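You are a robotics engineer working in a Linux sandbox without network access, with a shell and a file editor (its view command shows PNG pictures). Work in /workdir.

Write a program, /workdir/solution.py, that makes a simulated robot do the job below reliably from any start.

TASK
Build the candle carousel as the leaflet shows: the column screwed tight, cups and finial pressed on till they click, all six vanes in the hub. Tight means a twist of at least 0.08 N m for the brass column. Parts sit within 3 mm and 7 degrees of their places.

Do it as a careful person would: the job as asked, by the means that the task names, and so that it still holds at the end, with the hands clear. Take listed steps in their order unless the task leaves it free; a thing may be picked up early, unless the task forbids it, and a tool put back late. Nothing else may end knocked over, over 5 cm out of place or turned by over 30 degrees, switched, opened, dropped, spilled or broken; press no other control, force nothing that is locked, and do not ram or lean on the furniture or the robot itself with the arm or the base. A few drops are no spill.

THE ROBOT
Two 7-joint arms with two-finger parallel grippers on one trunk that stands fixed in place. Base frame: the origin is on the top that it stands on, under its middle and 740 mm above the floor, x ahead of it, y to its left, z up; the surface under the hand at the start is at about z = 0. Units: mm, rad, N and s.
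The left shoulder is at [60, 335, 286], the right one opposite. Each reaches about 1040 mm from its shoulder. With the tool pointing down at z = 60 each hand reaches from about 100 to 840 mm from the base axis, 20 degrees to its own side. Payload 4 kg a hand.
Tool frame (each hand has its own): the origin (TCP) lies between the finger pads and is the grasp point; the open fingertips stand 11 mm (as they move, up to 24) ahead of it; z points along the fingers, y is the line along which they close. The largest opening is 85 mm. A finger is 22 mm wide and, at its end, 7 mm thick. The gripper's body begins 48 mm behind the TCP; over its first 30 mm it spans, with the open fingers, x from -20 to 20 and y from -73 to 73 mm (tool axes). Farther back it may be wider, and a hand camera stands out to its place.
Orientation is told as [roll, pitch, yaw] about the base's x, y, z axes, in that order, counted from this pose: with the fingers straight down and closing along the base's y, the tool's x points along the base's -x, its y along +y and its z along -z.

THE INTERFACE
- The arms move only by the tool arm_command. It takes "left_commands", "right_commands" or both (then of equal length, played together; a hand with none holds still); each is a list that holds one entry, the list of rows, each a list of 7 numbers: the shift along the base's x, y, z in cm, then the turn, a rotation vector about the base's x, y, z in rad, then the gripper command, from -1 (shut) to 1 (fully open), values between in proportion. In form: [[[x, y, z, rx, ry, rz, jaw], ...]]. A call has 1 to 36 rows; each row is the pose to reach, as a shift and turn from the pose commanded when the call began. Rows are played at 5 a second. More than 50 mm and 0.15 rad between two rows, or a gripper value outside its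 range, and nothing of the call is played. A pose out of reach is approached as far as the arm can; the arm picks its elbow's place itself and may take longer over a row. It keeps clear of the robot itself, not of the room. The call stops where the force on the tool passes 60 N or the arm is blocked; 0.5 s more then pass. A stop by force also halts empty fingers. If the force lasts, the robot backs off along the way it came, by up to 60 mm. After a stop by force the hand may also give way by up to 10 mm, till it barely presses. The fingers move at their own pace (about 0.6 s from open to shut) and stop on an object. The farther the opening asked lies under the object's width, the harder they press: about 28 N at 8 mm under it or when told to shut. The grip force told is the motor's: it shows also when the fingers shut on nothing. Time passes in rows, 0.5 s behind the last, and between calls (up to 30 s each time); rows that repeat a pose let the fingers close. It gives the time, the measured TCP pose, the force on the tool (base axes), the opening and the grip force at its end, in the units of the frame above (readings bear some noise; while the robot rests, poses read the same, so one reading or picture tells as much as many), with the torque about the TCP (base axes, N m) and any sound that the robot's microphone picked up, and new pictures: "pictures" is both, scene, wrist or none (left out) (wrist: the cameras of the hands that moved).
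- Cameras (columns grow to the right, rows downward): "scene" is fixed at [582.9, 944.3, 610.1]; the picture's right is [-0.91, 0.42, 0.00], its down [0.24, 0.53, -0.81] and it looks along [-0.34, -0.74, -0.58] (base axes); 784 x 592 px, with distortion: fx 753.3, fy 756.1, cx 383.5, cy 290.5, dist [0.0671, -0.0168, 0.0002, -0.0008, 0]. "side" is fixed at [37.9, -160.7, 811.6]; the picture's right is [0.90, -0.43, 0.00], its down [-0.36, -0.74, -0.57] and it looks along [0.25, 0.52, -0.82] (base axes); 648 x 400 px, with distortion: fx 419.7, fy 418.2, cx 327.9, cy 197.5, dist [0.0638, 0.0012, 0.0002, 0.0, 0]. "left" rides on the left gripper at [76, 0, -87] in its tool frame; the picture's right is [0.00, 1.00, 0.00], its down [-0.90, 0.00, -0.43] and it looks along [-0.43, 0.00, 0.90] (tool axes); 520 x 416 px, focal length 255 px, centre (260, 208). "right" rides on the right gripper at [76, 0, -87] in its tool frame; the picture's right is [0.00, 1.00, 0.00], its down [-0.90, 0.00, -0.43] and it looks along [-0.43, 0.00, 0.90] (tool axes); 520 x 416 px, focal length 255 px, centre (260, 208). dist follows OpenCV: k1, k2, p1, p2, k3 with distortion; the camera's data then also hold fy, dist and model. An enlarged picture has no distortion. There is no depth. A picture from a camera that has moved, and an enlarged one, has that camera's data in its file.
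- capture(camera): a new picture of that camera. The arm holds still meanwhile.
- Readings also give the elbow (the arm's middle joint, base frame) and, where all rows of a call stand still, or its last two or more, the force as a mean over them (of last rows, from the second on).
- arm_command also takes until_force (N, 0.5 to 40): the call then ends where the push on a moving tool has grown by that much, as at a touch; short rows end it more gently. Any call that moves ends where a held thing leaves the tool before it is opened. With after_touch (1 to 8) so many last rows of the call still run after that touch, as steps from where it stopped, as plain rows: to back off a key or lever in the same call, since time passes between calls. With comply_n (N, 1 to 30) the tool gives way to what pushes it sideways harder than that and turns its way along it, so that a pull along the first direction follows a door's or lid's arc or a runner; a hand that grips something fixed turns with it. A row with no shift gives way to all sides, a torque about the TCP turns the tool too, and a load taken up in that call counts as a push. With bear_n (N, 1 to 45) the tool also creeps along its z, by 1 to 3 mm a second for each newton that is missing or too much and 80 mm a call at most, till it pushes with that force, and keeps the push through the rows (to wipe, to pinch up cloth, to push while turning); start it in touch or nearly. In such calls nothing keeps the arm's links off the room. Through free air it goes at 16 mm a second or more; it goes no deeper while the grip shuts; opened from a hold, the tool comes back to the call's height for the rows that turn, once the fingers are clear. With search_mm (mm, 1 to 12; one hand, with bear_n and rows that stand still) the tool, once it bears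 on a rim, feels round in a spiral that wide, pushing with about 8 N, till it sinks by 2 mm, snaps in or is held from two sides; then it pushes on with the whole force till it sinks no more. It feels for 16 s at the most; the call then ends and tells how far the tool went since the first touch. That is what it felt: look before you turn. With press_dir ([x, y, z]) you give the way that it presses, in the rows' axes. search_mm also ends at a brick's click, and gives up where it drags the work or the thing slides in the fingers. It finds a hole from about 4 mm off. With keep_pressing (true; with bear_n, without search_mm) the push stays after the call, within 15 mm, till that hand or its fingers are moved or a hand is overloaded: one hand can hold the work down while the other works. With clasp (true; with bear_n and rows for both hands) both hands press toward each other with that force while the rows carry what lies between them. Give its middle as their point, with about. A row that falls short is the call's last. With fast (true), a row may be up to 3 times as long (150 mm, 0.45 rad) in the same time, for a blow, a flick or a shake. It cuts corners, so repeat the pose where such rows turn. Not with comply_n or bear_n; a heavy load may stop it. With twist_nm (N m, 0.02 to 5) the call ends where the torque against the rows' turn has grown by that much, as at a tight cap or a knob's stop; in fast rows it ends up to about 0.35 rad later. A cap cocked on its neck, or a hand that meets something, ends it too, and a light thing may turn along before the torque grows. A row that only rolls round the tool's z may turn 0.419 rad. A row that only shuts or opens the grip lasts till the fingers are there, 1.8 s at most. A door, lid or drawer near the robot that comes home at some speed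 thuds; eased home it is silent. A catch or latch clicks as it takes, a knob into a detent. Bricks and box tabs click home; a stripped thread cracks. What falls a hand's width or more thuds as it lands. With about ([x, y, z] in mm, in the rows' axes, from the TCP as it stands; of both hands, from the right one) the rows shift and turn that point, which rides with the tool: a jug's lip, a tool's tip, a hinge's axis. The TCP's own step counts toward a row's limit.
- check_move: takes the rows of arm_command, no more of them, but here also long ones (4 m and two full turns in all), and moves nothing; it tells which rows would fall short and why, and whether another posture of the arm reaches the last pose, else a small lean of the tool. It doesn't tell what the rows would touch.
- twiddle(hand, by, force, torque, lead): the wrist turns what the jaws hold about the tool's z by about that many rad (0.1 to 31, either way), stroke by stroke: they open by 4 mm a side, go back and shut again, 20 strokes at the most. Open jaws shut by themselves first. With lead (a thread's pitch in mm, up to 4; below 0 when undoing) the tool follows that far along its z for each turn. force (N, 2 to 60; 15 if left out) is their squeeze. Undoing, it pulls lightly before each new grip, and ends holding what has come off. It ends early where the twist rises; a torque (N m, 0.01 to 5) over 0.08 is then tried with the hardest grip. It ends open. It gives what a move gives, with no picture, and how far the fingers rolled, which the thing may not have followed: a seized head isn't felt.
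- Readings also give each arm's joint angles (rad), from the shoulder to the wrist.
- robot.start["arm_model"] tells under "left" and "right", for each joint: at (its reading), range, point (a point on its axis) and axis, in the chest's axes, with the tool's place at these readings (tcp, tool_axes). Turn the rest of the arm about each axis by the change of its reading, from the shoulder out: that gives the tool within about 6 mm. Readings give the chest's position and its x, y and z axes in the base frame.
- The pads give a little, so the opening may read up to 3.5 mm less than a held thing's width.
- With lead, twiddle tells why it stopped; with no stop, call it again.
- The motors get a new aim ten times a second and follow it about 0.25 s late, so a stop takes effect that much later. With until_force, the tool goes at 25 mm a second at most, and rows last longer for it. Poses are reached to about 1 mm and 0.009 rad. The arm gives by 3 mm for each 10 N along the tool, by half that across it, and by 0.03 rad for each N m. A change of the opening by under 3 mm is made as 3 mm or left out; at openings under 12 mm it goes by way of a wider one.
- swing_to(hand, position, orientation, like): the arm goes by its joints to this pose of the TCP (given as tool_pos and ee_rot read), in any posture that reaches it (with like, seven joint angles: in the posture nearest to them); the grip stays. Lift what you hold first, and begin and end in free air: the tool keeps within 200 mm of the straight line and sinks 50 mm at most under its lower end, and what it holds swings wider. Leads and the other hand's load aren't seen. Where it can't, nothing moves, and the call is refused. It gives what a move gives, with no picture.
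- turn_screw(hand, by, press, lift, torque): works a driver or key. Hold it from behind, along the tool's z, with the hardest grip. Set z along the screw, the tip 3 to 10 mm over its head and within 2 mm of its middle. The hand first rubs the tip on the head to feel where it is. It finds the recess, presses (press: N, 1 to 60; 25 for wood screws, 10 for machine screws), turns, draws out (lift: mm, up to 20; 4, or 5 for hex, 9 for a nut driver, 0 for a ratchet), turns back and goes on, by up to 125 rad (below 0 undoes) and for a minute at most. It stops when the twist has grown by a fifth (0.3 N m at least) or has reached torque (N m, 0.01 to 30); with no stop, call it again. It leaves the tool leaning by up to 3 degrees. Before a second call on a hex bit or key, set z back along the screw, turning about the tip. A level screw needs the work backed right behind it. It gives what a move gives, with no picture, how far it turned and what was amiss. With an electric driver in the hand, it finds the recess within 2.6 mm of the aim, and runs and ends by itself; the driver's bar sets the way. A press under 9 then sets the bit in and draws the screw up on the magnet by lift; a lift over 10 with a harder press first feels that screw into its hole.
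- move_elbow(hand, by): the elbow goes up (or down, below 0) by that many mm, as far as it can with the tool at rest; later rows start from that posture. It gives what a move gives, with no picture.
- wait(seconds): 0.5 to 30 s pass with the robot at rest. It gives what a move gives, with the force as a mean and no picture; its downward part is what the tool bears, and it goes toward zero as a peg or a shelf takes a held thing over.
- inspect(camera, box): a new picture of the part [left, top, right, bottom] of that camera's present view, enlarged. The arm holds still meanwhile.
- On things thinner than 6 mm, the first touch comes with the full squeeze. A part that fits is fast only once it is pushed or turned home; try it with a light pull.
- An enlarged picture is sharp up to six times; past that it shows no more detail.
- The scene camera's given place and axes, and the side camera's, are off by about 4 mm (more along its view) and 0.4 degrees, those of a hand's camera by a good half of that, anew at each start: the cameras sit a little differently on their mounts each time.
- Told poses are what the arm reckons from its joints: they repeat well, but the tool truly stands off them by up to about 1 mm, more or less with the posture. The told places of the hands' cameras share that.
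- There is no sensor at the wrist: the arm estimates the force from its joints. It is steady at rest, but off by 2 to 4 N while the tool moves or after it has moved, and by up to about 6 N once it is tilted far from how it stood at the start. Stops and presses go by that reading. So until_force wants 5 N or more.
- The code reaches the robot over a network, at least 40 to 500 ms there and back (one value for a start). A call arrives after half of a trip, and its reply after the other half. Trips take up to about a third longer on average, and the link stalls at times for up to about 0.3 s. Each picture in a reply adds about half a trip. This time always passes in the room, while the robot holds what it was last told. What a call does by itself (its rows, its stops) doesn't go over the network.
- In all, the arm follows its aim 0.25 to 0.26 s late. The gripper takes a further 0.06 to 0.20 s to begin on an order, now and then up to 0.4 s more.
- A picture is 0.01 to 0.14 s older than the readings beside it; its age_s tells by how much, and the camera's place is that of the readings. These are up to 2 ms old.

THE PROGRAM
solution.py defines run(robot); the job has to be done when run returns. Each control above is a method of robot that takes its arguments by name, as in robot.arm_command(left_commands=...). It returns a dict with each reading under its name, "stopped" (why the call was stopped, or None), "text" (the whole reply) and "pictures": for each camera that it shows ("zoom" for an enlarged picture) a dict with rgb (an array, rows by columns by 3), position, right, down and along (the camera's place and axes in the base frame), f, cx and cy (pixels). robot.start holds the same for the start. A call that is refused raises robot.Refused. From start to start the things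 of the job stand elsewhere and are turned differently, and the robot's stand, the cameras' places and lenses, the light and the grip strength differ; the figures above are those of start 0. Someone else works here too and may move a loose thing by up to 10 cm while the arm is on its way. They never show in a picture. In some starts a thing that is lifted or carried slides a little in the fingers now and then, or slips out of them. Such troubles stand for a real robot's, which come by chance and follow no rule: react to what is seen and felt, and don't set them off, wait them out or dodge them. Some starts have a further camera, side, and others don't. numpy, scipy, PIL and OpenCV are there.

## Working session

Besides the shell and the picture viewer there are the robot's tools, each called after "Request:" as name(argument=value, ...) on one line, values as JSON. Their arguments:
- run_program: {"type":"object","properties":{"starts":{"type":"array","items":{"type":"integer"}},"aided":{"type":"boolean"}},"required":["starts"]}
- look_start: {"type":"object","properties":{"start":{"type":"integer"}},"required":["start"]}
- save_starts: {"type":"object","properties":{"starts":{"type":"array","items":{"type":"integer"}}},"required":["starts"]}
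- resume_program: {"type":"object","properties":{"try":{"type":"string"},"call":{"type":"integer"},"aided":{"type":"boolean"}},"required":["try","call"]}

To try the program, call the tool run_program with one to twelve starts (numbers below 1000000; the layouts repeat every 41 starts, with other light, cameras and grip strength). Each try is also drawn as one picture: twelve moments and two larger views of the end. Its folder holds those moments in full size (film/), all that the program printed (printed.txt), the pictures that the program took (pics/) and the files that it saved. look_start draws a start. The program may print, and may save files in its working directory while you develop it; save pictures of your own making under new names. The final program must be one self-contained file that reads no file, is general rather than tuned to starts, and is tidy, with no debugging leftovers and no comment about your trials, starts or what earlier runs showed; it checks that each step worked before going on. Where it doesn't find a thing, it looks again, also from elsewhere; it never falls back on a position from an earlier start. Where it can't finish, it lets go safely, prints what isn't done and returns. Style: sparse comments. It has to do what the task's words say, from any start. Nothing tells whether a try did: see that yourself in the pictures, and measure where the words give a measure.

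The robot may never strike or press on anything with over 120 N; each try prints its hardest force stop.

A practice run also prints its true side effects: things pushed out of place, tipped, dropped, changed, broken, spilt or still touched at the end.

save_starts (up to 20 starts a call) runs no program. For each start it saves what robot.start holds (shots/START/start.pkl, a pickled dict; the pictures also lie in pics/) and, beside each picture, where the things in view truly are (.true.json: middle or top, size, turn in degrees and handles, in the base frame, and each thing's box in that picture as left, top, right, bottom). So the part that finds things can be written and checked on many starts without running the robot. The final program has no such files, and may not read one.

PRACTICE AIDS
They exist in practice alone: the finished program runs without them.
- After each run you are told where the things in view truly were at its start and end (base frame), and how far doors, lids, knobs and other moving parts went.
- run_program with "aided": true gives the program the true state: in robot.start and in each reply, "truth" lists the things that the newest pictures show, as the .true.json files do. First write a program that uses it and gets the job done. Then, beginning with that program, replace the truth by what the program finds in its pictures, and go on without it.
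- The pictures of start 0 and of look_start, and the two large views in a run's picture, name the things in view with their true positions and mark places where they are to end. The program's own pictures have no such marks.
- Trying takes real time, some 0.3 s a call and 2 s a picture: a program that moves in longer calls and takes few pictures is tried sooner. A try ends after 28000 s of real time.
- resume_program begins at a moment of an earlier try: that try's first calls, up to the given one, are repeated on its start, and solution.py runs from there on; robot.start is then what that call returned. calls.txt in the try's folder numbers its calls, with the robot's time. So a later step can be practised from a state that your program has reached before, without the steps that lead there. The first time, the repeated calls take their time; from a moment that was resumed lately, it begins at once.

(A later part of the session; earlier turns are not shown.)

Request:
run_program(starts=[52,75,78,53,71,77,61,69,74,80,59,66], aided=true)

```text
start 52: the program ran to its end; ended at 977 s after 573 calls; force stops 0; side effects: none; picture: runs/023_start52/film.png
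truly, at the start (base frame, mm): carousel base middle [290.0, 231.0, 15.0], turned -117.0 degrees; chime candle middle [587.0, 453.0, 36.0], turned -135.0 degrees; chime candle middle [555.0, 421.0, 36.0], turned -135.0 degrees; chime candle middle [523.0, 389.0, 36.0], turned -135.0 degrees; fan hub middle [213.0, 410.0, 18.0], turned -151.0 degrees; fan vane middle [89.0, 215.0, 24.0], turned -45.0 degrees; fan vane middle [51.0, 176.0, 24.0], turned -45.0 degrees; fan vane middle [12.0, 137.0, 24.0], turned -45.0 degrees; fan vane middle [206.0, 98.0, 24.0], turned -45.0 degrees; fan vane middle [167.0, 59.0, 24.0], turned -45.0 degrees; fan vane middle [128.0, 20.0, 24.0], turned -45.0 degrees; brass column middle [505.0, 322.0, 71.0], turned -174.0 degrees; brass cup middle [388.0, 376.0, 12.0], turned -153.0 degrees; brass cup middle [438.0, 490.0, 12.0], turned -134.0 degrees; brass cup middle [463.0, 559.0, 12.0], turned -142.0 degrees; flame finial middle [346.0, 512.0, 16.0], turned -164.0 degrees
truly, at the end (base frame, mm): carousel base middle [312.0, 216.0, 15.0], turned -117.0 degrees; chime candle middle [265.0, 186.0, 54.0], turned -142.0 degrees; chime candle middle [309.0, 272.0, 54.0], turned 157.0 degrees; chime candle middle [361.0, 191.0, 54.0], turned 38.0 degrees; fan hub middle [312.0, 216.0, 157.0], turned -152.0 degrees; fan vane middle [359.0, 187.0, 161.0], turned -32.0 degrees; fan vane middle [264.0, 246.0, 162.0], turned 148.0 degrees; fan vane middle [361.0, 243.0, 161.0], turned 28.0 degrees; fan vane middle [263.0, 190.0, 162.0], turned -152.0 degrees; fan vane middle [314.0, 272.0, 161.0], turned 88.0 degrees; fan vane middle [310.0, 161.0, 161.0], turned -92.0 degrees; brass column middle [312.0, 216.0, 91.0], turned 159.0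 degrees; brass cup middle [362.0, 191.0, 27.0], turned 170.0 degrees; brass cup middle [308.0, 272.0, 27.0], turned -61.0 degrees; brass cup middle [265.0, 186.0, 27.0], turned 51.0 degrees; flame finial middle [312.0, 217.0, 182.0], turned 134.0 degrees
the candle did not go in
the carousel is built

start 75: the program ran to its end; ended at 959 s after 572 calls; force stops 0; side effects: none; picture: runs/023_start75/film.png
truly, at the start (base frame, mm): carousel base middle [307.0, 257.0, 15.0], turned -103.0 degrees; chime candle middle [587.0, 453.0, 36.0], turned -135.0 degrees; chime candle middle [555.0, 421.0, 36.0], turned -135.0 degrees; chime candle middle [523.0, 389.0, 36.0], turned -135.0 degrees; fan hub middle [200.0, 391.0, 18.0], turned -170.0 degrees; fan vane middle [89.0, 215.0, 24.0], turned -45.0 degrees; fan vane middle [51.0, 176.0, 24.0], turned -45.0 degrees; fan vane middle [12.0, 137.0, 24.0], turned -45.0 degrees; fan vane middle [206.0, 98.0, 24.0], turned -45.0 degrees; fan vane middle [167.0, 59.0, 24.0], turned -45.0 degrees; fan vane middle [128.0, 20.0, 24.0], turned -45.0 degrees; brass column middle [447.0, 382.0, 71.0], turned -160.0 degrees; brass cup middle [369.0, 435.0, 12.0], turned -128.0 degrees; brass cup middle [420.0, 476.0, 12.0], turned -167.0 degrees; brass cup middle [496.0, 532.0, 12.0], turned -152.0 degrees; flame finial middle [299.0, 496.0, 16.0], turned -153.0 degrees
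truly, at the end (base frame, mm): carousel base middle [320.0, 240.0, 15.0], turned -113.0 degrees; chime candle middle [276.0, 207.0, 54.0], turned -138.0 degrees; chime candle middle [314.0, 296.0, 54.0], turned 102.0 degrees; chime candle middle [372.0, 218.0, 54.0], turned 42.0 degrees; fan hub middle [320.0, 241.0, 157.0], turned -143.0 degrees; fan vane middle [270.0, 263.0, 161.0], turned 157.0 degrees; fan vane middle [372.0, 219.0, 161.0], turned -23.0 degrees; fan vane middle [365.0, 274.0, 160.0], turned 37.0 degrees; fan vane middle [276.0, 208.0, 162.0], turned -143.0 degrees; fan vane middle [314.0, 296.0, 160.0], turned 97.0 degrees; fan vane middle [327.0, 186.0, 163.0], turned -83.0 degrees; brass column middle [320.0, 240.0, 91.0], turned 168.0 degrees; brass cup middle [372.0, 218.0, 27.0], turned -171.0 degrees; brass cup middle [314.0, 296.0, 27.0], turned -91.0 degrees; brass cup middle [275.0, 207.0, 27.0], turned 45.0 degrees; flame finial middle [321.0, 241.0, 182.0], turned 150.0 degrees
the carousel is built

start 78: the program did not end by itself; ended at 13306 s after 2238 calls; force stops 0; side effects: none; picture: runs/023_start78/film.png
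truly, at the start (base frame, mm): carousel base middle [339.0, 239.0, 15.0], turned -147.0 degrees; chime candle middle [587.0, 453.0, 36.0], turned -135.0 degrees; chime candle middle [555.0, 421.0, 36.0], turned -135.0 degrees; chime candle middle [523.0, 389.0, 36.0], turned -135.0 degrees; fan hub middle [279.0, 453.0, 18.0], turned -158.0 degrees; fan vane middle [90.0, 215.0, 24.0], turned -45.0 degrees; fan vane middle [51.0, 176.0, 24.0], turned -45.0 degrees; fan vane middle [12.0, 137.0, 24.0], turned -45.0 degrees; fan vane middle [206.0, 98.0, 24.0], turned -45.0 degrees; fan vane middle [167.0, 59.0, 24.0], turned -45.0 degrees; fan vane middle [128.0, 20.0, 24.0], turned -45.0 degrees; brass column middle [467.0, 340.0, 71.0], turned -118.0 degrees; brass cup middle [429.0, 399.0, 12.0], turned -151.0 degrees; brass cup middle [407.0, 468.0, 12.0], turned -128.0 degrees; brass cup middle [481.0, 468.0, 12.0], turned -128.0 degrees; flame finial middle [450.0, 539.0, 16.0], turned -149.0 degrees
truly, at the end (base frame, mm): carousel base middle [340.0, 241.0, 15.0], turned -146.0 degrees; chime candle middle [285.0, 237.0, 54.0], turned -171.0 degrees; chime candle middle [421.0, 450.0, 6.0], turned -120.0 degrees; chime candle middle [372.0, 195.0, 54.0], turned -52.0 degrees; fan hub middle [341.0, 241.0, 157.0], turned 156.0 degrees; fan vane middle [391.0, 219.0, 162.0], turned -24.0 degrees; fan vane middle [290.0, 265.0, 161.0], turned 156.0 degrees; fan vane middle [386.0, 274.0, 159.0], turned 36.0 degrees; fan vane middle [295.0, 209.0, 163.0], turned -144.0 degrees; fan vane middle [346.0, 186.0, 164.0], turned -84.0 degrees; fan vane middle [335.0, 297.0, 159.0], turned 96.0 degrees; brass column middle [340.0, 241.0, 91.0], turned -130.0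 degrees; brass cup middle [372.0, 195.0, 27.0], turned 142.0 degrees; brass cup middle [365.0, 291.0, 27.0], turned -84.0 degrees; brass cup middle [285.0, 237.0, 27.0], turned 106.0 degrees; flame finial middle [341.0, 243.0, 182.0], turned 166.0 degrees
the cup did not go in

start 53: the program ran to its end; ended at 1015 s after 607 calls; force stops 0; side effects: none; picture: runs/023_start53/film.png
truly, at the start (base frame, mm): carousel base middle [274.0, 268.0, 15.0], turned -132.0 degrees; chime candle middle [587.0, 453.0, 36.0], turned -135.0 degrees; chime candle middle [555.0, 421.0, 36.0], turned -135.0 degrees; chime candle middle [523.0, 389.0, 36.0], turned -135.0 degrees; fan hub middle [191.0, 437.0, 18.0], turned -171.0 degrees; fan vane middle [89.0, 215.0, 24.0], turned -45.0 degrees; fan vane middle [51.0, 176.0, 24.0], turned -45.0 degrees; fan vane middle [12.0, 137.0, 24.0], turned -45.0 degrees; fan vane middle [206.0, 98.0, 24.0], turned -45.0 degrees; fan vane middle [167.0, 59.0, 24.0], turned -45.0 degrees; fan vane middle [128.0, 20.0, 24.0], turned -45.0 degrees; brass column middle [442.0, 210.0, 71.0], turned -102.0 degrees; brass cup middle [408.0, 342.0, 12.0], turned -113.0 degrees; brass cup middle [339.0, 390.0, 12.0], turned -133.0 degrees; brass cup middle [520.0, 492.0, 12.0], turned -135.0 degrees; flame finial middle [290.0, 490.0, 16.0], turned -107.0 degrees
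truly, at the end (base frame, mm): carousel base middle [321.0, 240.0, 15.0], turned -112.0 degrees; chime candle middle [278.0, 205.0, 54.0], turned -136.0 degrees; chime candle middle [313.0, 295.0, 54.0], turned 162.0 degrees; chime candle middle [373.0, 219.0, 54.0], turned -17.0 degrees; fan hub middle [321.0, 240.0, 157.0], turned 156.0 degrees; fan vane middle [372.0, 218.0, 162.0], turned -24.0 degrees; fan vane middle [271.0, 263.0, 161.0], turned 156.0 degrees; fan vane middle [366.0, 273.0, 161.0], turned 36.0 degrees; fan vane middle [276.0, 207.0, 162.0], turned -144.0 degrees; fan vane middle [316.0, 295.0, 160.0], turned 96.0 degrees; fan vane middle [327.0, 185.0, 162.0], turned -84.0 degrees; brass column middle [321.0, 240.0, 91.0], turned -83.0 degrees; brass cup middle [373.0, 219.0, 27.0], turned -133.0 degrees; brass cup middle [313.0, 295.0, 27.0], turned -45.0 degrees; brass cup middle [277.0, 205.0, 27.0], turned 73.0 degrees; flame finial middle [321.0, 240.0, 182.0], turned -161.0 degrees
the right hand has no clear way
the carousel is built

start 71: the program ran to its end; ended at 913 s after 635 calls; force stops 0; side effects: none; picture: runs/023_start71/film.png
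truly, at the start (base frame, mm): carousel base middle [261.0, 245.0, 15.0], turned -121.0 degrees; chime candle middle [587.0, 453.0, 36.0], turned -135.0 degrees; chime candle middle [555.0, 421.0, 36.0], turned -135.0 degrees; chime candle middle [523.0, 389.0, 36.0], turned -135.0 degrees; fan hub middle [345.0, 473.0, 18.0], turned -97.0 degrees; fan vane middle [89.0, 215.0, 24.0], turned -45.0 degrees; fan vane middle [51.0, 176.0, 24.0], turned -45.0 degrees; fan vane middle [12.0, 137.0, 24.0], turned -45.0 degrees; fan vane middle [206.0, 98.0, 24.0], turned -45.0 degrees; fan vane middle [167.0, 59.0, 24.0], turned -45.0 degrees; fan vane middle [128.0, 20.0, 24.0], turned -45.0 degrees; brass column middle [470.0, 351.0, 71.0], turned -141.0 degrees; brass cup middle [386.0, 387.0, 12.0], turned -165.0 degrees; brass cup middle [431.0, 415.0, 12.0], turned -132.0 degrees; brass cup middle [528.0, 513.0, 12.0], turned -144.0 degrees; flame finial middle [306.0, 562.0, 16.0], turned -166.0 degrees
truly, at the end (base frame, mm): carousel base middle [311.0, 232.0, 15.0], turned -111.0 degrees; chime candle middle [267.0, 197.0, 54.0], turned -136.0 degrees; chime candle middle [302.0, 288.0, 54.0], turned 165.0 degrees; chime candle middle [363.0, 212.0, 54.0], turned -16.0 degrees; fan hub middle [311.0, 233.0, 157.0], turned -152.0 degrees; fan vane middle [358.0, 203.0, 162.0], turned -32.0 degrees; fan vane middle [264.0, 263.0, 161.0], turned 148.0 degrees; fan vane middle [360.0, 259.0, 160.0], turned 28.0 degrees; fan vane middle [262.0, 207.0, 162.0], turned -152.0 degrees; fan vane middle [313.0, 289.0, 160.0], turned 88.0 degrees; fan vane middle [309.0, 177.0, 163.0], turned -92.0 degrees; brass column middle [311.0, 232.0, 91.0], turned -151.0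 degrees; brass cup middle [363.0, 212.0, 27.0], turned 174.0 degrees; brass cup middle [302.0, 288.0, 27.0], turned -52.0 degrees; brass cup middle [267.0, 197.0, 27.0], turned 55.0 degrees; flame finial middle [311.0, 234.0, 182.0], turned 127.0 degrees
the fingers did not get the finial
the carousel is built

start 77: the program ran to its end; ended at 1042 s after 664 calls; force stops 0; side effects: none; picture: runs/023_start77/film.png
truly, at the start (base frame, mm): carousel base middle [270.0, 247.0, 15.0], turned -151.0 degrees; chime candle middle [587.0, 453.0, 36.0], turned -135.0 degrees; chime candle middle [555.0, 421.0, 36.0], turned -135.0 degrees; chime candle middle [523.0, 389.0, 36.0], turned -135.0 degrees; fan hub middle [249.0, 448.0, 18.0], turned -163.0 degrees; fan vane middle [90.0, 215.0, 24.0], turned -45.0 degrees; fan vane middle [51.0, 176.0, 24.0], turned -45.0 degrees; fan vane middle [12.0, 137.0, 24.0], turned -45.0 degrees; fan vane middle [206.0, 98.0, 24.0], turned -45.0 degrees; fan vane middle [167.0, 59.0, 24.0], turned -45.0 degrees; fan vane middle [128.0, 20.0, 24.0], turned -45.0 degrees; brass column middle [472.0, 327.0, 71.0], turned -133.0 degrees; brass cup middle [401.0, 418.0, 12.0], turned -133.0 degrees; brass cup middle [439.0, 474.0, 12.0], turned -106.0 degrees; brass cup middle [436.0, 582.0, 12.0], turned -147.0 degrees; flame finial middle [337.0, 550.0, 16.0], turned -119.0 degrees
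truly, at the end (base frame, mm): carousel base middle [313.0, 231.0, 15.0], turned -111.0 degrees; chime candle middle [365.0, 211.0, 54.0], turned 44.0 degrees; chime candle middle [270.0, 196.0, 54.0], turned -137.0 degrees; chime candle middle [305.0, 286.0, 54.0], turned 162.0 degrees; fan hub middle [313.0, 232.0, 157.0], turned 160.0 degrees; fan vane middle [365.0, 213.0, 162.0], turned -20.0 degrees; fan vane middle [261.0, 251.0, 160.0], turned 160.0 degrees; fan vane middle [356.0, 268.0, 160.0], turned 40.0 degrees; fan vane middle [303.0, 287.0, 159.0], turned 100.0 degrees; fan vane middle [270.0, 196.0, 163.0], turned -140.0 degrees; fan vane middle [323.0, 177.0, 164.0], turned -80.0 degrees; brass column middle [313.0, 231.0, 91.0], turned -112.0 degrees; brass cup middle [305.0, 287.0, 27.0], turned -55.0 degrees; brass cup middle [269.0, 196.0, 27.0], turned 102.0 degrees; brass cup middle [365.0, 211.0, 27.0], turned 162.0 degrees; flame finial middle [313.0, 233.0, 182.0], turned 174.0 degrees
the vane slipped out of the fingers
the vane slipped out of the fingers
the vane did not go in
the carousel is built

start 61: the program ran to its end; ended at 1025 s after 600 calls; force stops 0; side effects: none; picture: runs/023_start61/film.png
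truly, at the start (base frame, mm): carousel base middle [289.0, 302.0, 15.0], turned -142.0 degrees; chime candle middle [587.0, 453.0, 36.0], turned -135.0 degrees; chime candle middle [555.0, 421.0, 36.0], turned -135.0 degrees; chime candle middle [523.0, 389.0, 36.0], turned -135.0 degrees; fan hub middle [253.0, 507.0, 18.0], turned -143.0 degrees; fan vane middle [89.0, 215.0, 24.0], turned -45.0 degrees; fan vane middle [51.0, 176.0, 24.0], turned -45.0 degrees; fan vane middle [12.0, 137.0, 24.0], turned -45.0 degrees; fan vane middle [206.0, 98.0, 24.0], turned -45.0 degrees; fan vane middle [167.0, 59.0, 24.0], turned -45.0 degrees; fan vane middle [128.0, 20.0, 24.0], turned -45.0 degrees; brass column middle [460.0, 344.0, 71.0], turned -165.0 degrees; brass cup middle [437.0, 398.0, 12.0], turned -125.0 degrees; brass cup middle [349.0, 414.0, 12.0], turned -139.0 degrees; brass cup middle [505.0, 461.0, 12.0], turned -161.0 degrees; flame finial middle [416.0, 576.0, 16.0], turned -162.0 degrees
truly, at the end (base frame, mm): carousel base middle [331.0, 247.0, 15.0], turned -112.0 degrees; chime candle middle [287.0, 213.0, 54.0], turned -77.0 degrees; chime candle middle [324.0, 303.0, 54.0], turned 102.0 degrees; chime candle middle [383.0, 226.0, 54.0], turned -18.0 degrees; fan hub middle [331.0, 248.0, 157.0], turned 157.0 degrees; fan vane middle [338.0, 192.0, 162.0], turned -83.0 degrees; fan vane middle [324.0, 303.0, 160.0], turned 97.0 degrees; fan vane middle [382.0, 226.0, 162.0], turned -23.0 degrees; fan vane middle [280.0, 269.0, 161.0], turned 157.0 degrees; fan vane middle [375.0, 281.0, 161.0], turned 37.0 degrees; fan vane middle [287.0, 214.0, 162.0], turned -143.0 degrees; brass column middle [331.0, 247.0, 91.0], turned -147.0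 degrees; brass cup middle [324.0, 303.0, 27.0], turned -37.0 degrees; brass cup middle [383.0, 226.0, 27.0], turned 178.0 degrees; brass cup middle [287.0, 213.0, 27.0], turned 96.0 degrees; flame finial middle [331.0, 248.0, 182.0], turned 153.0 degrees
the hub is not where it was
the vane did not go in
the carousel is built

start 69: the program ran to its end; ended at 845 s after 756 calls; force stops 0; side effects: none; picture: runs/023_start69/film.png
truly, at the start (base frame, mm): carousel base middle [288.0, 266.0, 15.0], turned -145.0 degrees; chime candle middle [587.0, 453.0, 36.0], turned -135.0 degrees; chime candle middle [555.0, 421.0, 36.0], turned -135.0 degrees; chime candle middle [523.0, 389.0, 36.0], turned -135.0 degrees; fan hub middle [295.0, 483.0, 18.0], turned -145.0 degrees; fan vane middle [89.0, 215.0, 24.0], turned -45.0 degrees; fan vane middle [51.0, 176.0, 24.0], turned -45.0 degrees; fan vane middle [12.0, 137.0, 24.0], turned -45.0 degrees; fan vane middle [206.0, 98.0, 24.0], turned -45.0 degrees; fan vane middle [167.0, 59.0, 24.0], turned -45.0 degrees; fan vane middle [128.0, 20.0, 24.0], turned -45.0 degrees; brass column middle [468.0, 343.0, 71.0], turned -145.0 degrees; brass cup middle [402.0, 410.0, 12.0], turned -161.0 degrees; brass cup middle [443.0, 467.0, 12.0], turned -144.0 degrees; brass cup middle [537.0, 519.0, 12.0], turned -117.0 degrees; flame finial middle [407.0, 507.0, 16.0], turned -104.0 degrees
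truly, at the end (base frame, mm): carousel base middle [320.0, 248.0, 15.0], turned -105.0 degrees; chime candle middle [587.0, 453.0, 36.0], turned -135.0 degrees; chime candle middle [555.0, 421.0, 36.0], turned -135.0 degrees; chime candle middle [523.0, 389.0, 36.0], turned -135.0 degrees; fan hub middle [295.0, 483.0, 18.0], turned -145.0 degrees; fan vane middle [89.0, 215.0, 24.0], turned -45.0 degrees; fan vane middle [51.0, 176.0, 24.0], turned -45.0 degrees; fan vane middle [12.0, 137.0, 24.0], turned -45.0 degrees; fan vane middle [206.0, 98.0, 24.0], turned -45.0 degrees; fan vane middle [167.0, 59.0, 24.0], turned -45.0 degrees; fan vane middle [128.0, 20.0, 24.0], turned -45.0 degrees; brass column middle [320.0, 248.0, 91.0], turned -114.0 degrees; brass cup middle [374.0, 233.0, 27.0], turned 175.0 degrees; brass cup middle [174.0, 276.0, 12.0], turned -135.0 degrees; brass cup middle [306.0, 302.0, 27.0], turned -41.0 degrees; flame finial middle [407.0, 507.0, 16.0], turned -104.0 degrees
the cup slipped out of the fingers
the left hand has no clear way
the cup slipped out of the fingers
the right hand has no clear way
the right hand has no clear way
the right hand has no clear way
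the right hand has no clear way
the right hand has no clear way
the right hand has no clear way
the right hand has no clear way
the right hand has no clear way
not done: 3 x candle not fitted, 1 x hub not fitted, 1 x finial not fitted, 6 x vane not fitted

start 74: the program ran to its end; ended at 967 s after 588 calls; force stops 0; side effects: none; picture: runs/023_start74/film.png
truly, at the start (base frame, mm): carousel base middle [285.0, 306.0, 15.0], turned -139.0 degrees; chime candle middle [587.0, 453.0, 36.0], turned -135.0 degrees; chime candle middle [555.0, 421.0, 36.0], turned -135.0 degrees; chime candle middle [523.0, 389.0, 36.0], turned -135.0 degrees; fan hub middle [258.0, 495.0, 18.0], turned -105.0 degrees; fan vane middle [89.0, 215.0, 24.0], turned -45.0 degrees; fan vane middle [51.0, 176.0, 24.0], turned -45.0 degrees; fan vane middle [12.0, 137.0, 24.0], turned -45.0 degrees; fan vane middle [206.0, 98.0, 24.0], turned -45.0 degrees; fan vane middle [167.0, 59.0, 24.0], turned -45.0 degrees; fan vane middle [128.0, 20.0, 24.0], turned -45.0 degrees; brass column middle [441.0, 241.0, 71.0], turned -168.0 degrees; brass cup middle [395.0, 426.0, 12.0], turned -127.0 degrees; brass cup middle [456.0, 470.0, 12.0], turned -142.0 degrees; brass cup middle [519.0, 536.0, 12.0], turned -126.0 degrees; flame finial middle [374.0, 497.0, 16.0], turned -147.0 degrees
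truly, at the end (base frame, mm): carousel base middle [321.0, 247.0, 15.0], turned -109.0 degrees; chime candle middle [279.0, 210.0, 54.0], turned -133.0 degrees; chime candle middle [310.0, 302.0, 54.0], turned 166.0 degrees; chime candle middle [374.0, 229.0, 54.0], turned 45.0 degrees; fan hub middle [321.0, 247.0, 157.0], turned -136.0 degrees; fan vane middle [375.0, 232.0, 160.0], turned -16.0 degrees; fan vane middle [268.0, 262.0, 163.0], turned 164.0 degrees; fan vane middle [361.0, 286.0, 160.0], turned 44.0 degrees; fan vane middle [281.0, 208.0, 163.0], turned -136.0 degrees; fan vane middle [308.0, 301.0, 162.0], turned 104.0 degrees; fan vane middle [334.0, 193.0, 161.0], turned -77.0 degrees; brass column middle [321.0, 247.0, 91.0], turned -137.0 degrees; brass cup middle [374.0, 229.0, 27.0], turned -166.0 degrees; brass cup middle [310.0, 302.0, 27.0], turned -71.0 degrees; brass cup middle [279.0, 210.0, 27.0], turned 93.0 degrees; flame finial middle [322.0, 247.0, 182.0], turned 178.0 degrees
the vane lies askew in the fingers
the carousel is built

start 80: the program ran to its end; ended at 972 s after 610 calls; force stops 0; side effects: none; picture: runs/023_start80/film.png
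truly, at the start (base frame, mm): carousel base middle [317.0, 269.0, 15.0], turned -145.0 degrees; chime candle middle [587.0, 453.0, 36.0], turned -135.0 degrees; chime candle middle [555.0, 421.0, 36.0], turned -135.0 degrees; chime candle middle [523.0, 389.0, 36.0], turned -135.0 degrees; fan hub middle [237.0, 402.0, 18.0], turned -106.0 degrees; fan vane middle [89.0, 215.0, 24.0], turned -45.0 degrees; fan vane middle [51.0, 176.0, 24.0], turned -45.0 degrees; fan vane middle [12.0, 137.0, 24.0], turned -45.0 degrees; fan vane middle [206.0, 98.0, 24.0], turned -45.0 degrees; fan vane middle [167.0, 59.0, 24.0], turned -45.0 degrees; fan vane middle [128.0, 20.0, 24.0], turned -45.0 degrees; brass column middle [484.0, 304.0, 71.0], turned -99.0 degrees; brass cup middle [459.0, 350.0, 12.0], turned -146.0 degrees; brass cup middle [398.0, 375.0, 12.0], turned -111.0 degrees; brass cup middle [536.0, 482.0, 12.0], turned -152.0 degrees; flame finial middle [345.0, 533.0, 16.0], turned -170.0 degrees
truly, at the end (base frame, mm): carousel base middle [325.0, 256.0, 15.0], turned -105.0 degrees; chime candle middle [285.0, 217.0, 54.0], turned -71.0 degrees; chime candle middle [311.0, 310.0, 54.0], turned 169.0 degrees; chime candle middle [379.0, 242.0, 54.0], turned -11.0 degrees; fan hub middle [325.0, 256.0, 157.0], turned -150.0 degrees; fan vane middle [374.0, 228.0, 159.0], turned -30.0 degrees; fan vane middle [277.0, 283.0, 164.0], turned 150.0 degrees; fan vane middle [373.0, 284.0, 162.0], turned 30.0 degrees; fan vane middle [277.0, 228.0, 161.0], turned -150.0 degrees; fan vane middle [325.0, 311.0, 164.0], turned 90.0 degrees; fan vane middle [326.0, 200.0, 159.0], turned -90.0 degrees; brass column middle [325.0, 256.0, 91.0], turned -71.0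 degrees; brass cup middle [311.0, 310.0, 27.0], turned -52.0 degrees; brass cup middle [379.0, 242.0, 27.0], turned -137.0 degrees; brass cup middle [285.0, 217.0, 27.0], turned 112.0 degrees; flame finial middle [326.0, 255.0, 182.0], turned 130.0 degrees
the vane did not go in
the vane did not go in
the carousel is built

start 59: the program ran to its end; ended at 828 s after 584 calls; force stops 0; side effects: none; picture: runs/023_start59/film.png
truly, at the start (base frame, mm): carousel base middle [268.0, 292.0, 15.0], turned -148.0 degrees; chime candle middle [587.0, 453.0, 36.0], turned -135.0 degrees; chime candle middle [555.0, 421.0, 36.0], turned -135.0 degrees; chime candle middle [523.0, 389.0, 36.0], turned -135.0 degrees; fan hub middle [364.0, 462.0, 18.0], turned -146.0 degrees; fan vane middle [89.0, 215.0, 24.0], turned -45.0 degrees; fan vane middle [51.0, 176.0, 24.0], turned -45.0 degrees; fan vane middle [12.0, 137.0, 24.0], turned -45.0 degrees; fan vane middle [206.0, 98.0, 24.0], turned -45.0 degrees; fan vane middle [167.0, 59.0, 24.0], turned -45.0 degrees; fan vane middle [128.0, 20.0, 24.0], turned -45.0 degrees; brass column middle [402.0, 216.0, 71.0], turned -162.0 degrees; brass cup middle [451.0, 350.0, 12.0], turned -99.0 degrees; brass cup middle [439.0, 493.0, 12.0], turned -121.0 degrees; brass cup middle [426.0, 594.0, 12.0], turned -125.0 degrees; flame finial middle [283.0, 552.0, 16.0], turned -102.0 degrees
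truly, at the end (base frame, mm): carousel base middle [319.0, 248.0, 15.0], turned -108.0 degrees; chime candle middle [278.0, 210.0, 54.0], turned -133.0 degrees; chime candle middle [308.0, 303.0, 54.0], turned 167.0 degrees; chime candle middle [373.0, 230.0, 54.0], turned -13.0 degrees; fan hub middle [320.0, 248.0, 157.0], turned 150.0 degrees; fan vane middle [320.0, 192.0, 163.0], turned -90.0 degrees; fan vane middle [319.0, 304.0, 160.0], turned 90.0 degrees; fan vane middle [368.0, 221.0, 162.0], turned -30.0 degrees; fan vane middle [271.0, 275.0, 161.0], turned 151.0 degrees; fan vane middle [367.0, 276.0, 160.0], turned 30.0 degrees; fan vane middle [272.0, 220.0, 163.0], turned -149.0 degrees; brass column middle [319.0, 248.0, 91.0], turned -105.0 degrees; brass cup middle [373.0, 230.0, 27.0], turned -118.0 degrees; brass cup middle [308.0, 302.0, 27.0], turned -48.0 degrees; brass cup middle [278.0, 210.0, 27.0], turned -82.0 degrees; flame finial middle [320.0, 249.0, 182.0], turned -172.0 degrees
the carousel is built

start 66: the program ran to its end; ended at 1355 s after 723 calls; force stops 1, the hardest at 65 N; side effects: carousel vane is still touched; picture: runs/023_start66/film.png
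truly, at the start (base frame, mm): carousel base middle [264.0, 296.0, 15.0], turned -134.0 degrees; chime candle middle [587.0, 453.0, 36.0], turned -135.0 degrees; chime candle middle [555.0, 421.0, 36.0], turned -135.0 degrees; chime candle middle [523.0, 389.0, 36.0], turned -135.0 degrees; fan hub middle [194.0, 478.0, 18.0], turned -123.0 degrees; fan vane middle [90.0, 215.0, 24.0], turned -45.0 degrees; fan vane middle [51.0, 176.0, 24.0], turned -45.0 degrees; fan vane middle [12.0, 137.0, 24.0], turned -45.0 degrees; fan vane middle [206.0, 98.0, 24.0], turned -45.0 degrees; fan vane middle [167.0, 59.0, 24.0], turned -45.0 degrees; fan vane middle [128.0, 20.0, 24.0], turned -45.0 degrees; brass column middle [452.0, 340.0, 71.0], turned -151.0 degrees; brass cup middle [413.0, 381.0, 12.0], turned -140.0 degrees; brass cup middle [465.0, 418.0, 12.0], turned -160.0 degrees; brass cup middle [412.0, 468.0, 12.0], turned -128.0 degrees; flame finial middle [378.0, 434.0, 16.0], turned -98.0 degrees
truly, at the end (base frame, mm): carousel base middle [328.0, 249.0, 15.0], turned -97.0 degrees; chime candle middle [295.0, 204.0, 54.0], turned -62.0 degrees; chime candle middle [306.0, 301.0, 54.0], turned 120.0 degrees; chime candle middle [384.0, 243.0, 54.0], turned 59.0 degrees; fan hub middle [329.0, 249.0, 157.0], turned 150.0 degrees; fan vane middle [400.0, 361.0, 134.0], turned 75.0 degrees; fan vane middle [207.0, 336.0, 10.0], turned -177.0 degrees; fan vane middle [330.0, 193.0, 161.0], turned -89.0 degrees; fan vane middle [328.0, 304.0, 162.0], turned 90.0 degrees; fan vane middle [377.0, 222.0, 161.0], turned -29.0 degrees; fan vane middle [280.0, 275.0, 162.0], turned 152.0 degrees; brass column middle [328.0, 249.0, 91.0], turned -122.0 degrees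; brass cup middle [384.0, 242.0, 27.0], turned -157.0 degrees; brass cup middle [306.0, 301.0, 27.0], turned -66.0 degrees; brass cup middle [295.0, 204.0, 27.0], turned 85.0 degrees; flame finial middle [329.0, 248.0, 182.0], turned -135.0 degrees
the left arm was stopped: stopped in row 2 (left hand): the held thing left the tool; the commanded pose is now the measured one
the vane slipped out of the fingers
the vane did not go in
the vane did not go in
the vane did not go in
the right hand fell short
the vane did not go in
the vane lies askew in the fingers
the vane did not go in
enough
```

```bash
cd /workdir; ls runs/023_start78; wc -l runs/023_start78/calls.txt; tail -25 runs/023_start78/calls.txt | cut -c1-200; cat runs/023_start78/printed.txt | tail -5
```

```text
calls.txt
film
film.png
pics
printed.txt
solution.py
2238 runs/023_start78/calls.txt
2214 13181.5 s arm_command
2215 13183.2 s arm_command
2216 13185.5 s arm_command
2217 13185.9 s inspect
2218 13186.8 s check_move
2219 13187.3 s check_move
2220 13189.6 s arm_command
2221 13190.0 s capture
2222 13190.6 s check_move
2223 13191.0 s check_move
2224 13191.4 s inspect
2225 13192.0 s inspect
2226 13192.7 s check_move
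2227 13194.5 s arm_command
2228 13194.9 s capture
2229 13195.5 s inspect
2230 13196.2 s check_move
2231 13197.8 s arm_command
2232 13199.4 s move_elbow
2233 13199.8 s inspect
2234 13204.1 s check_move
2235 13224.0 s check_move
2236 13254.4 s check_move
2237 13275.5 s check_move
2238 13305.9 s check_move
the cup did not go in
```

```bash
cd /workdir && grep -v "advance\|heard\|confirm base" runs/023_start69/log.txt | awk '/slipped/{f=1} f' | cut -c1-210 | uniq -c -f3 | head -90
```

```text
      1 [182 380s] MISHAP the cup slipped out of the fingers
      1 [183 380s]   view left [326.8 399.  255. ]
      1 [188 390s]   move_elbow left [86.1, 249.1, 698.0]
      1 [190 390s]   reject cup 0.19 at [403.1 326.7  12. ] err [-2.9  1.7  0. ] tilt 0.0/180 yaw 0/136.0
      1 [194 390s]   view left [413.7 348.6 254.8]
      1 [197 397s]   move_elbow left [140.1, 267.9, 695.0]
      1 [202 399s]   STRAY cup 0.63 bottom 0.8 up [-0.   0.1 -1. ] at [404.9 324.1  13.5] err [-1.1 -0.9  1.5] tilt 177.0/180 yaw 76/136.0
      1 [204 399s] PICK left cup [535.6 517.7  -0. ] tilt 0 lean 10 yaw -160
      1 [208 414s]   move_elbow left [437.2, 283.9, 468.1]
      1 [209 414s]   confirm cup 0.87 at [536.3 518.9  12. ] err [-0.7 -0.1 -0. ] tilt 0.0/0 yaw 0/-117.0
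      1 [217 430s]   move_elbow left [269.0, 93.1, 564.1]
      1 [219 430s]   load cup 0.75 moved [-0.4 -0.2  1.8] at [305.9 302.9  74.9] err [-0.1 -1.1 -0.1] tilt 2.5/2 yaw 74/-41.0 op 26.8
      1 [226 442s]   feel off [ 0.  -0.2  0.3]
      1 [229 445s]   confirm cup 0.89 at [305.8 301.5  28.1] err [-0.2 -0.5  0.1] tilt 0.8/0 yaw 74/-41.0
      1 [229 445s] PRESS cup
      1 [234 456s]   move_elbow left [194.0, 265.0, 680.1]
      1 [237 460s] RELAY cup  
      2 [239 460s] check_move left hand would fall short: row 4, 5, 6 (row 4: joint 1, 7 at its end (1 is at the shoulder); short by 24.0 mm and 0.122 rad; another posture of the a
      1 [241 460s] check_move left hand would fall short: row 4, 5, 6 (row 4: joint 1, 7 at its end (1 is at the shoulder); short by 18.0 mm and 0.105 rad; another posture of the a
      1 [242 460s] check_move left hand would fall short: row 4, 5, 6 (row 4: joint 1, 7 at its end (1 is at the shoulder); short by 13.0 mm and 0.07 rad; another posture of the ar
      1 [243 460s] check_move left hand would fall short: row 4, 5, 6 (row 4: joint 1, 7 at its end (1 is at the shoulder); short by 41.0 mm and 0.209 rad; another posture of the a
      1 [244 460s] check_move left hand would fall short: row 4, 5, 6 (row 4: joint 1, 6, 7 at its end (1 is at the shoulder); short by 8.0 mm and 0.052 rad; another posture of the
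      1 [245 460s] check_move left hand would fall short: row 4, 5, 6 (row 4: joint 1, 7 at its end (1 is at the shoulder); short by 33.0 mm and 0.157 rad; another posture of the a
      1 [246 460s] check_move left hand would fall short: row 4, 5, 6, 7 (row 4: joint 1, 7 at its end (1 is at the shoulder); short by 55.0 mm and 0.244 rad; another posture of th
      2 [247 460s] check_move left hand would fall short: row 4, 5, 6, 7 (row 4: joint 1, 7 at its end (1 is at the shoulder); short by 7.0 mm and 0.035 rad; another posture of the
      1 [249 460s] check_move left hand would fall short: row 4, 5, 6, 7 (row 4: joint 1, 7 at its end (1 is at the shoulder); short by 15.0 mm and 0.07 rad; another posture of the
      1 [250 460s] check_move left hand would fall short: row 4, 5, 6, 7 (row 4: joint 1, 7 at its end (1 is at the shoulder); short by 9.0 mm and 0.052 rad; another posture of the
      1 [251 460s] check_move left hand would fall short: row 5, 6, 7 (row 5: joint 1, 7 at its end (1 is at the shoulder); short by 57.0 mm and 0.297 rad; another posture of the a
      1 [252 460s] check_move left hand would fall short: row 5, 6, 7 (row 5: joint 1, 7 at its end (1 is at the shoulder); short by 56.0 mm and 0.279 rad; another posture of the a
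      1 [253 460s] check_move left hand would fall short: row 4, 5, 6, 7 (row 4: joint 1, 7 at its end (1 is at the shoulder); short by 4.0 mm and 0.017 rad; another posture of the
      1 [254 460s] check_move left hand would fall short: row 5, 6, 7 (row 5: joint 1, 7 at its end (1 is at the shoulder); short by 54.0 mm and 0.279 rad; another posture of the a
      1 [255 460s] check_move left hand would fall short: row 4, 5, 6, 7 (row 4: joint 1 at its end (1 is at the shoulder); short by 47.0 mm and 0.175 rad; another posture of the a
      1 [256 460s] check_move left hand would fall short: row 4, 5, 6, 7 (row 4: joint 1 at its end (1 is at the shoulder); short by 41.0 mm and 0.175 rad; another posture of the a
      1 [257 460s] PICK left cup [405.4 323.7  24. ] tilt 180 lean 45 yaw -117
      1 [262 478s]   move_elbow left [455.1, 282.9, 422.2]
      1 [263 478s]   confirm cup 0.69 at [405.4 324.9  12.1] err [-0.6 -0.1  0.1] tilt 179.9/180 yaw 76/136.0
      1 [273 492s]   got 21.6
      1 [273 492s] PUT cup [385. 455.  14.] tilt 90 drop 0.0 lean 45
      3 [274 492s] check_move left hand would fall short: row 5, 6, 7, 8 (row 5: joint 1, 6 at its end (1 is at the shoulder); short by 16.0 mm and 0.244 rad; another posture of th
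      1 [277 492s] check_move left hand would fall short: row 5, 6, 7, 8 (row 5: joint 1, 6 at its end (1 is at the shoulder); short by 20.0 mm and 0.297 rad; another posture of th
      1 [278 492s] check_move left hand would fall short: row 5, 6, 7, 8 (row 5: joint 1, 6 at its end (1 is at the shoulder); short by 15.0 mm and 0.227 rad; another posture of th
      1 [279 492s] check_move left hand would fall short: row 5, 6, 7, 8 (row 5: joint 1, 6 at its end (1 is at the shoulder); short by 19.0 mm and 0.314 rad; another posture of th
      1 [280 492s] check_move left hand would fall short: row 5, 6, 7, 8 (row 5: joint 1, 6 at its end (1 is at the shoulder); short by 27.0 mm and 0.367 rad; another posture of th
      1 [281 492s] check_move left hand would fall short: row 5, 6, 7, 8 (row 5: joint 1, 6 at its end (1 is at the shoulder); short by 15.0 mm and 0.244 rad; another posture of th
      1 [281 492s] NO ROUTE left [411.  336.2  50.3]
      1 [282 497s]   move_elbow left [446.0, 281.1, 447.1]
      1 [285 503s]   move_elbow left [254.0, 301.0, 657.9]
      1 [286 503s] check_move left hand would fall short: row 5, 6, 7, 8, 9, 10 (row 5: joint 1 at its end (1 is at the shoulder); short by 32.0 mm and 0.279 rad; another posture o
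      1 [287 503s] check_move left hand would fall short: row 5, 6, 7, 8, 9, 10 (row 5: joint 1 at its end (1 is at the shoulder); short by 21.0 mm and 0.192 rad; another posture o
      1 [288 503s] check_move left hand would fall short: row 5, 6, 7, 8, 9, 10 (row 5: joint 1 at its end (1 is at the shoulder); short by 29.0 mm and 0.244 rad; another posture o
      1 [289 503s] check_move left hand would fall short: row 5, 6, 7, 8, 9, 10 (row 5: joint 1 at its end (1 is at the shoulder); short by 16.0 mm and 0.157 rad; another posture o
      1 [290 503s] check_move left hand would fall short: row 5, 6, 7, 8, 9, 10 (row 5: joint 1 at its end (1 is at the shoulder); short by 6.0 mm and 0.052 rad; another posture of
      1 [291 503s] check_move left hand would fall short: row 5, 6, 7, 8, 9, 10 (row 5: joint 1 at its end (1 is at the shoulder); short by 13.0 mm and 0.105 rad; another posture o
      1 [292 503s] check_move left hand would fall short: row 5, 6, 7, 8, 9, 10 (row 5: joint 1 at its end (1 is at the shoulder); short by 26.0 mm and 0.244 rad; another posture o
      1 [293 503s] check_move left hand would fall short: row 5, 6, 7, 8, 9, 10 (row 5: joint 1 at its end (1 is at the shoulder); short by 4.0 mm and 0.035 rad; another posture of
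      1 [293 503s] MISHAP the left hand has no clear way
      1 [293 503s] PUT_ASIDE 
      1 [294 503s] check_move left hand would fall short: row 3, 4, 5, 6, 7, 8, 9, 10, 11, 12 (row 3: joint 1 at its end (1 is at the shoulder); short by 7.0 mm and 0.052 rad; anot
      1 [295 503s] check_move left hand would fall short: row 4, 5, 6, 7, 8, 9, 10, 11, 12 (row 4: joint 1 at its end (1 is at the shoulder); short by 37.0 mm and 0.384 rad; anothe
      1 [296 503s] check_move left hand would fall short: row 3, 4, 5, 6, 7, 8, 9, 10, 11, 12 (row 3: joint 1 at its end (1 is at the shoulder); short by 10.0 mm and 0.122 rad; ano
      1 [297 503s] check_move left hand would fall short: row 3, 4, 5, 6, 7, 8, 9, 10, 11, 12 (row 3: joint 1 at its end (1 is at the shoulder); short by 6.0 mm and 0.052 rad; anot
      1 [298 503s] check_move left hand would fall short: row 4, 5, 6, 7, 8, 9, 10, 11, 12 (row 4: joint 1 at its end (1 is at the shoulder); short by 4.0 mm and 0.035 rad; another
      1 [299 503s] check_move left hand would fall short: row 3, 4, 5, 6, 7, 8, 9, 10, 11, 12 (row 3: joint 1 at its end (1 is at the shoulder); short by 6.0 mm and 0.052 rad; anot
      1 [300 503s] check_move left hand would fall short: row 3, 4, 5, 6, 7, 8, 9, 10, 11, 12 (row 3: joint 1 at its end (1 is at the shoulder); short by 7.0 mm and 0.052 rad; anot
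      1 [301 503s] check_move left hand would fall short: row 3, 4, 5, 6, 7, 8, 9, 10, 11, 12 (row 3: joint 1 at its end (1 is at the shoulder); short by 3.0 mm and 0.052 rad; anot
      1 [302 503s] check_move left hand would fall short: row 4, 5, 6, 7, 8, 9, 10, 11, 12 (row 4: joint 1 at its end (1 is at the shoulder); short by 6.0 mm and 0.07 rad; another 
      1 [303 503s] check_move left hand would fall short: row 4, 5, 6, 7, 8, 9, 10, 11, 12 (row 4: joint 1 at its end (1 is at the shoulder); short by 8.0 mm and 0.052 rad; another
      1 [304 503s] check_move left hand would fall short: row 4, 5, 6, 7, 8, 9, 10, 11, 12 (row 4: joint 1 at its end (1 is at the shoulder); short by 12.0 mm and 0.122 rad; anothe
      1 [305 503s] check_move left hand would fall short: row 5, 6, 7, 8, 9, 10, 11, 12 (row 5: joint 1 at its end (1 is at the shoulder); short by 34.0 mm and 0.384 rad; another p
      1 [306 503s] check_move left hand would fall short: row 5, 6, 7, 8, 9, 10, 11, 12 (row 5: joint 1 at its end (1 is at the shoulder); short by 7.0 mm and 0.07 rad; another pos
      1 [307 503s] check_move left hand would fall short: row 5, 6, 7, 8, 9, 10, 11, 12 (row 5: joint 1 at its end (1 is at the shoulder); short by 34.0 mm and 0.314 rad; another p
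      1 [308 503s] check_move left hand would fall short: row 4, 5, 6, 7, 8, 9, 10, 11, 12 (row 4: joint 1 at its end (1 is at the shoulder); short by 16.0 mm and 0.175 rad; anothe
      1 [309 503s] check_move left hand would fall short: row 5, 6, 7, 8, 9, 10, 11, 12 (row 5: joint 1 at its end (1 is at the shoulder); short by 20.0 mm and 0.244 rad; another p
      1 [310 503s] check_move left hand would fall short: row 3, 4, 5, 6, 7, 8, 9, 10, 11, 12, 13 (row 3: joint 1 at its end (1 is at the shoulder); short by 12.0 mm and 0.122 rad;
      1 [311 503s] check_move left hand would fall short: row 3, 4, 5, 6, 7, 8, 9, 10, 11, 12, 13 (row 3: joint 1 at its end (1 is at the shoulder); short by 6.0 mm and 0.052 rad; 
      1 [312 503s] check_move left hand would fall short: row 3, 4, 5, 6, 7, 8, 9, 10, 11, 12, 13 (row 3: joint 1 at its end (1 is at the shoulder); short by 5.0 mm and 0.07 rad; a
      1 [313 503s] check_move left hand would fall short: row 4, 5, 6, 7, 8, 9, 10, 11, 12, 13 (row 4: joint 1 at its end (1 is at the shoulder); short by 29.0 mm and 0.332 rad; an
      1 [314 503s] check_move left hand would fall short: row 3, 4, 5, 6, 7, 8, 9, 10, 11, 12, 13 (row 3: joint 1 at its end (1 is at the shoulder); short by 5.0 mm and 0.07 rad; a
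      1 [315 503s] check_move left hand would fall short: row 3, 4, 5, 6, 7, 8, 9, 10, 11, 12, 13 (row 3: joint 1 at its end (1 is at the shoulder); short by 19.0 mm and 0.209 rad;
      1 [316 503s] check_move left hand would fall short: row 3, 4, 5, 6, 7, 8, 9, 10, 11, 12, 13 (row 3: joint 1 at its end (1 is at the shoulder); short by 22.0 mm and 0.279 rad;
      1 [317 503s] check_move left hand would fall short: row 3, 4, 5, 6, 7, 8, 9, 10, 11, 12, 13 (row 3: joint 1 at its end (1 is at the shoulder); short by 25.0 mm and 0.279 rad;
      1 [318 503s] check_move left hand would fall short: row 6, 7, 8, 9, 10, 11, 12 (row 6: joint 1 at its end (1 is at the shoulder); short by 27.0 mm and 0.244 rad; another post
      1 [319 503s] check_move left hand would fall short: row 6, 7, 8, 9, 10, 11, 12 (row 6: joint 1 at its end (1 is at the shoulder); short by 24.0 mm and 0.227 rad; another post
      1 [320 503s] check_move left hand would fall short: row 6, 7, 8, 9, 10, 11, 12 (row 6: joint 1 at its end (1 is at the shoulder); short by 33.0 mm and 0.314 rad; another post
      1 [321 503s] check_move left hand would fall short: row 6, 7, 8, 9, 10, 11, 12 (row 6: joint 1 at its end (1 is at the shoulder); short by 11.0 mm and 0.122 rad; another post
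      1 [322 503s] check_move left hand would fall short: row 7, 8, 9, 10, 11, 12 (row 7: joint 1 at its end (1 is at the shoulder); short by 42.0 mm and 0.384 rad; another posture
      1 [323 503s] check_move left hand would fall short: row 6, 7, 8, 9, 10, 11, 12 (row 6: joint 1 at its end (1 is at the shoulder); short by 7.0 mm and 0.052 rad; another postu
      1 [324 503s] check_move left hand would fall short: row 5, 6, 7, 8, 9, 10, 11, 12 (row 5: joint 1 at its end (1 is at the shoulder); short by 12.0 mm and 0.122 rad; another p
      1 [325 503s] check_move left hand would fall short: row 7, 8, 9, 10, 11, 12 (row 7: joint 1 at its end (1 is at the shoulder); short by 22.0 mm and 0.262 rad; another posture
      1 [326 503s] check_move left hand would fall short: row 5, 6, 7, 8, 9, 10, 11 (row 5: joint 1 at its end (1 is at the shoulder); short by 27.0 mm and 0.244 rad; another postu
```

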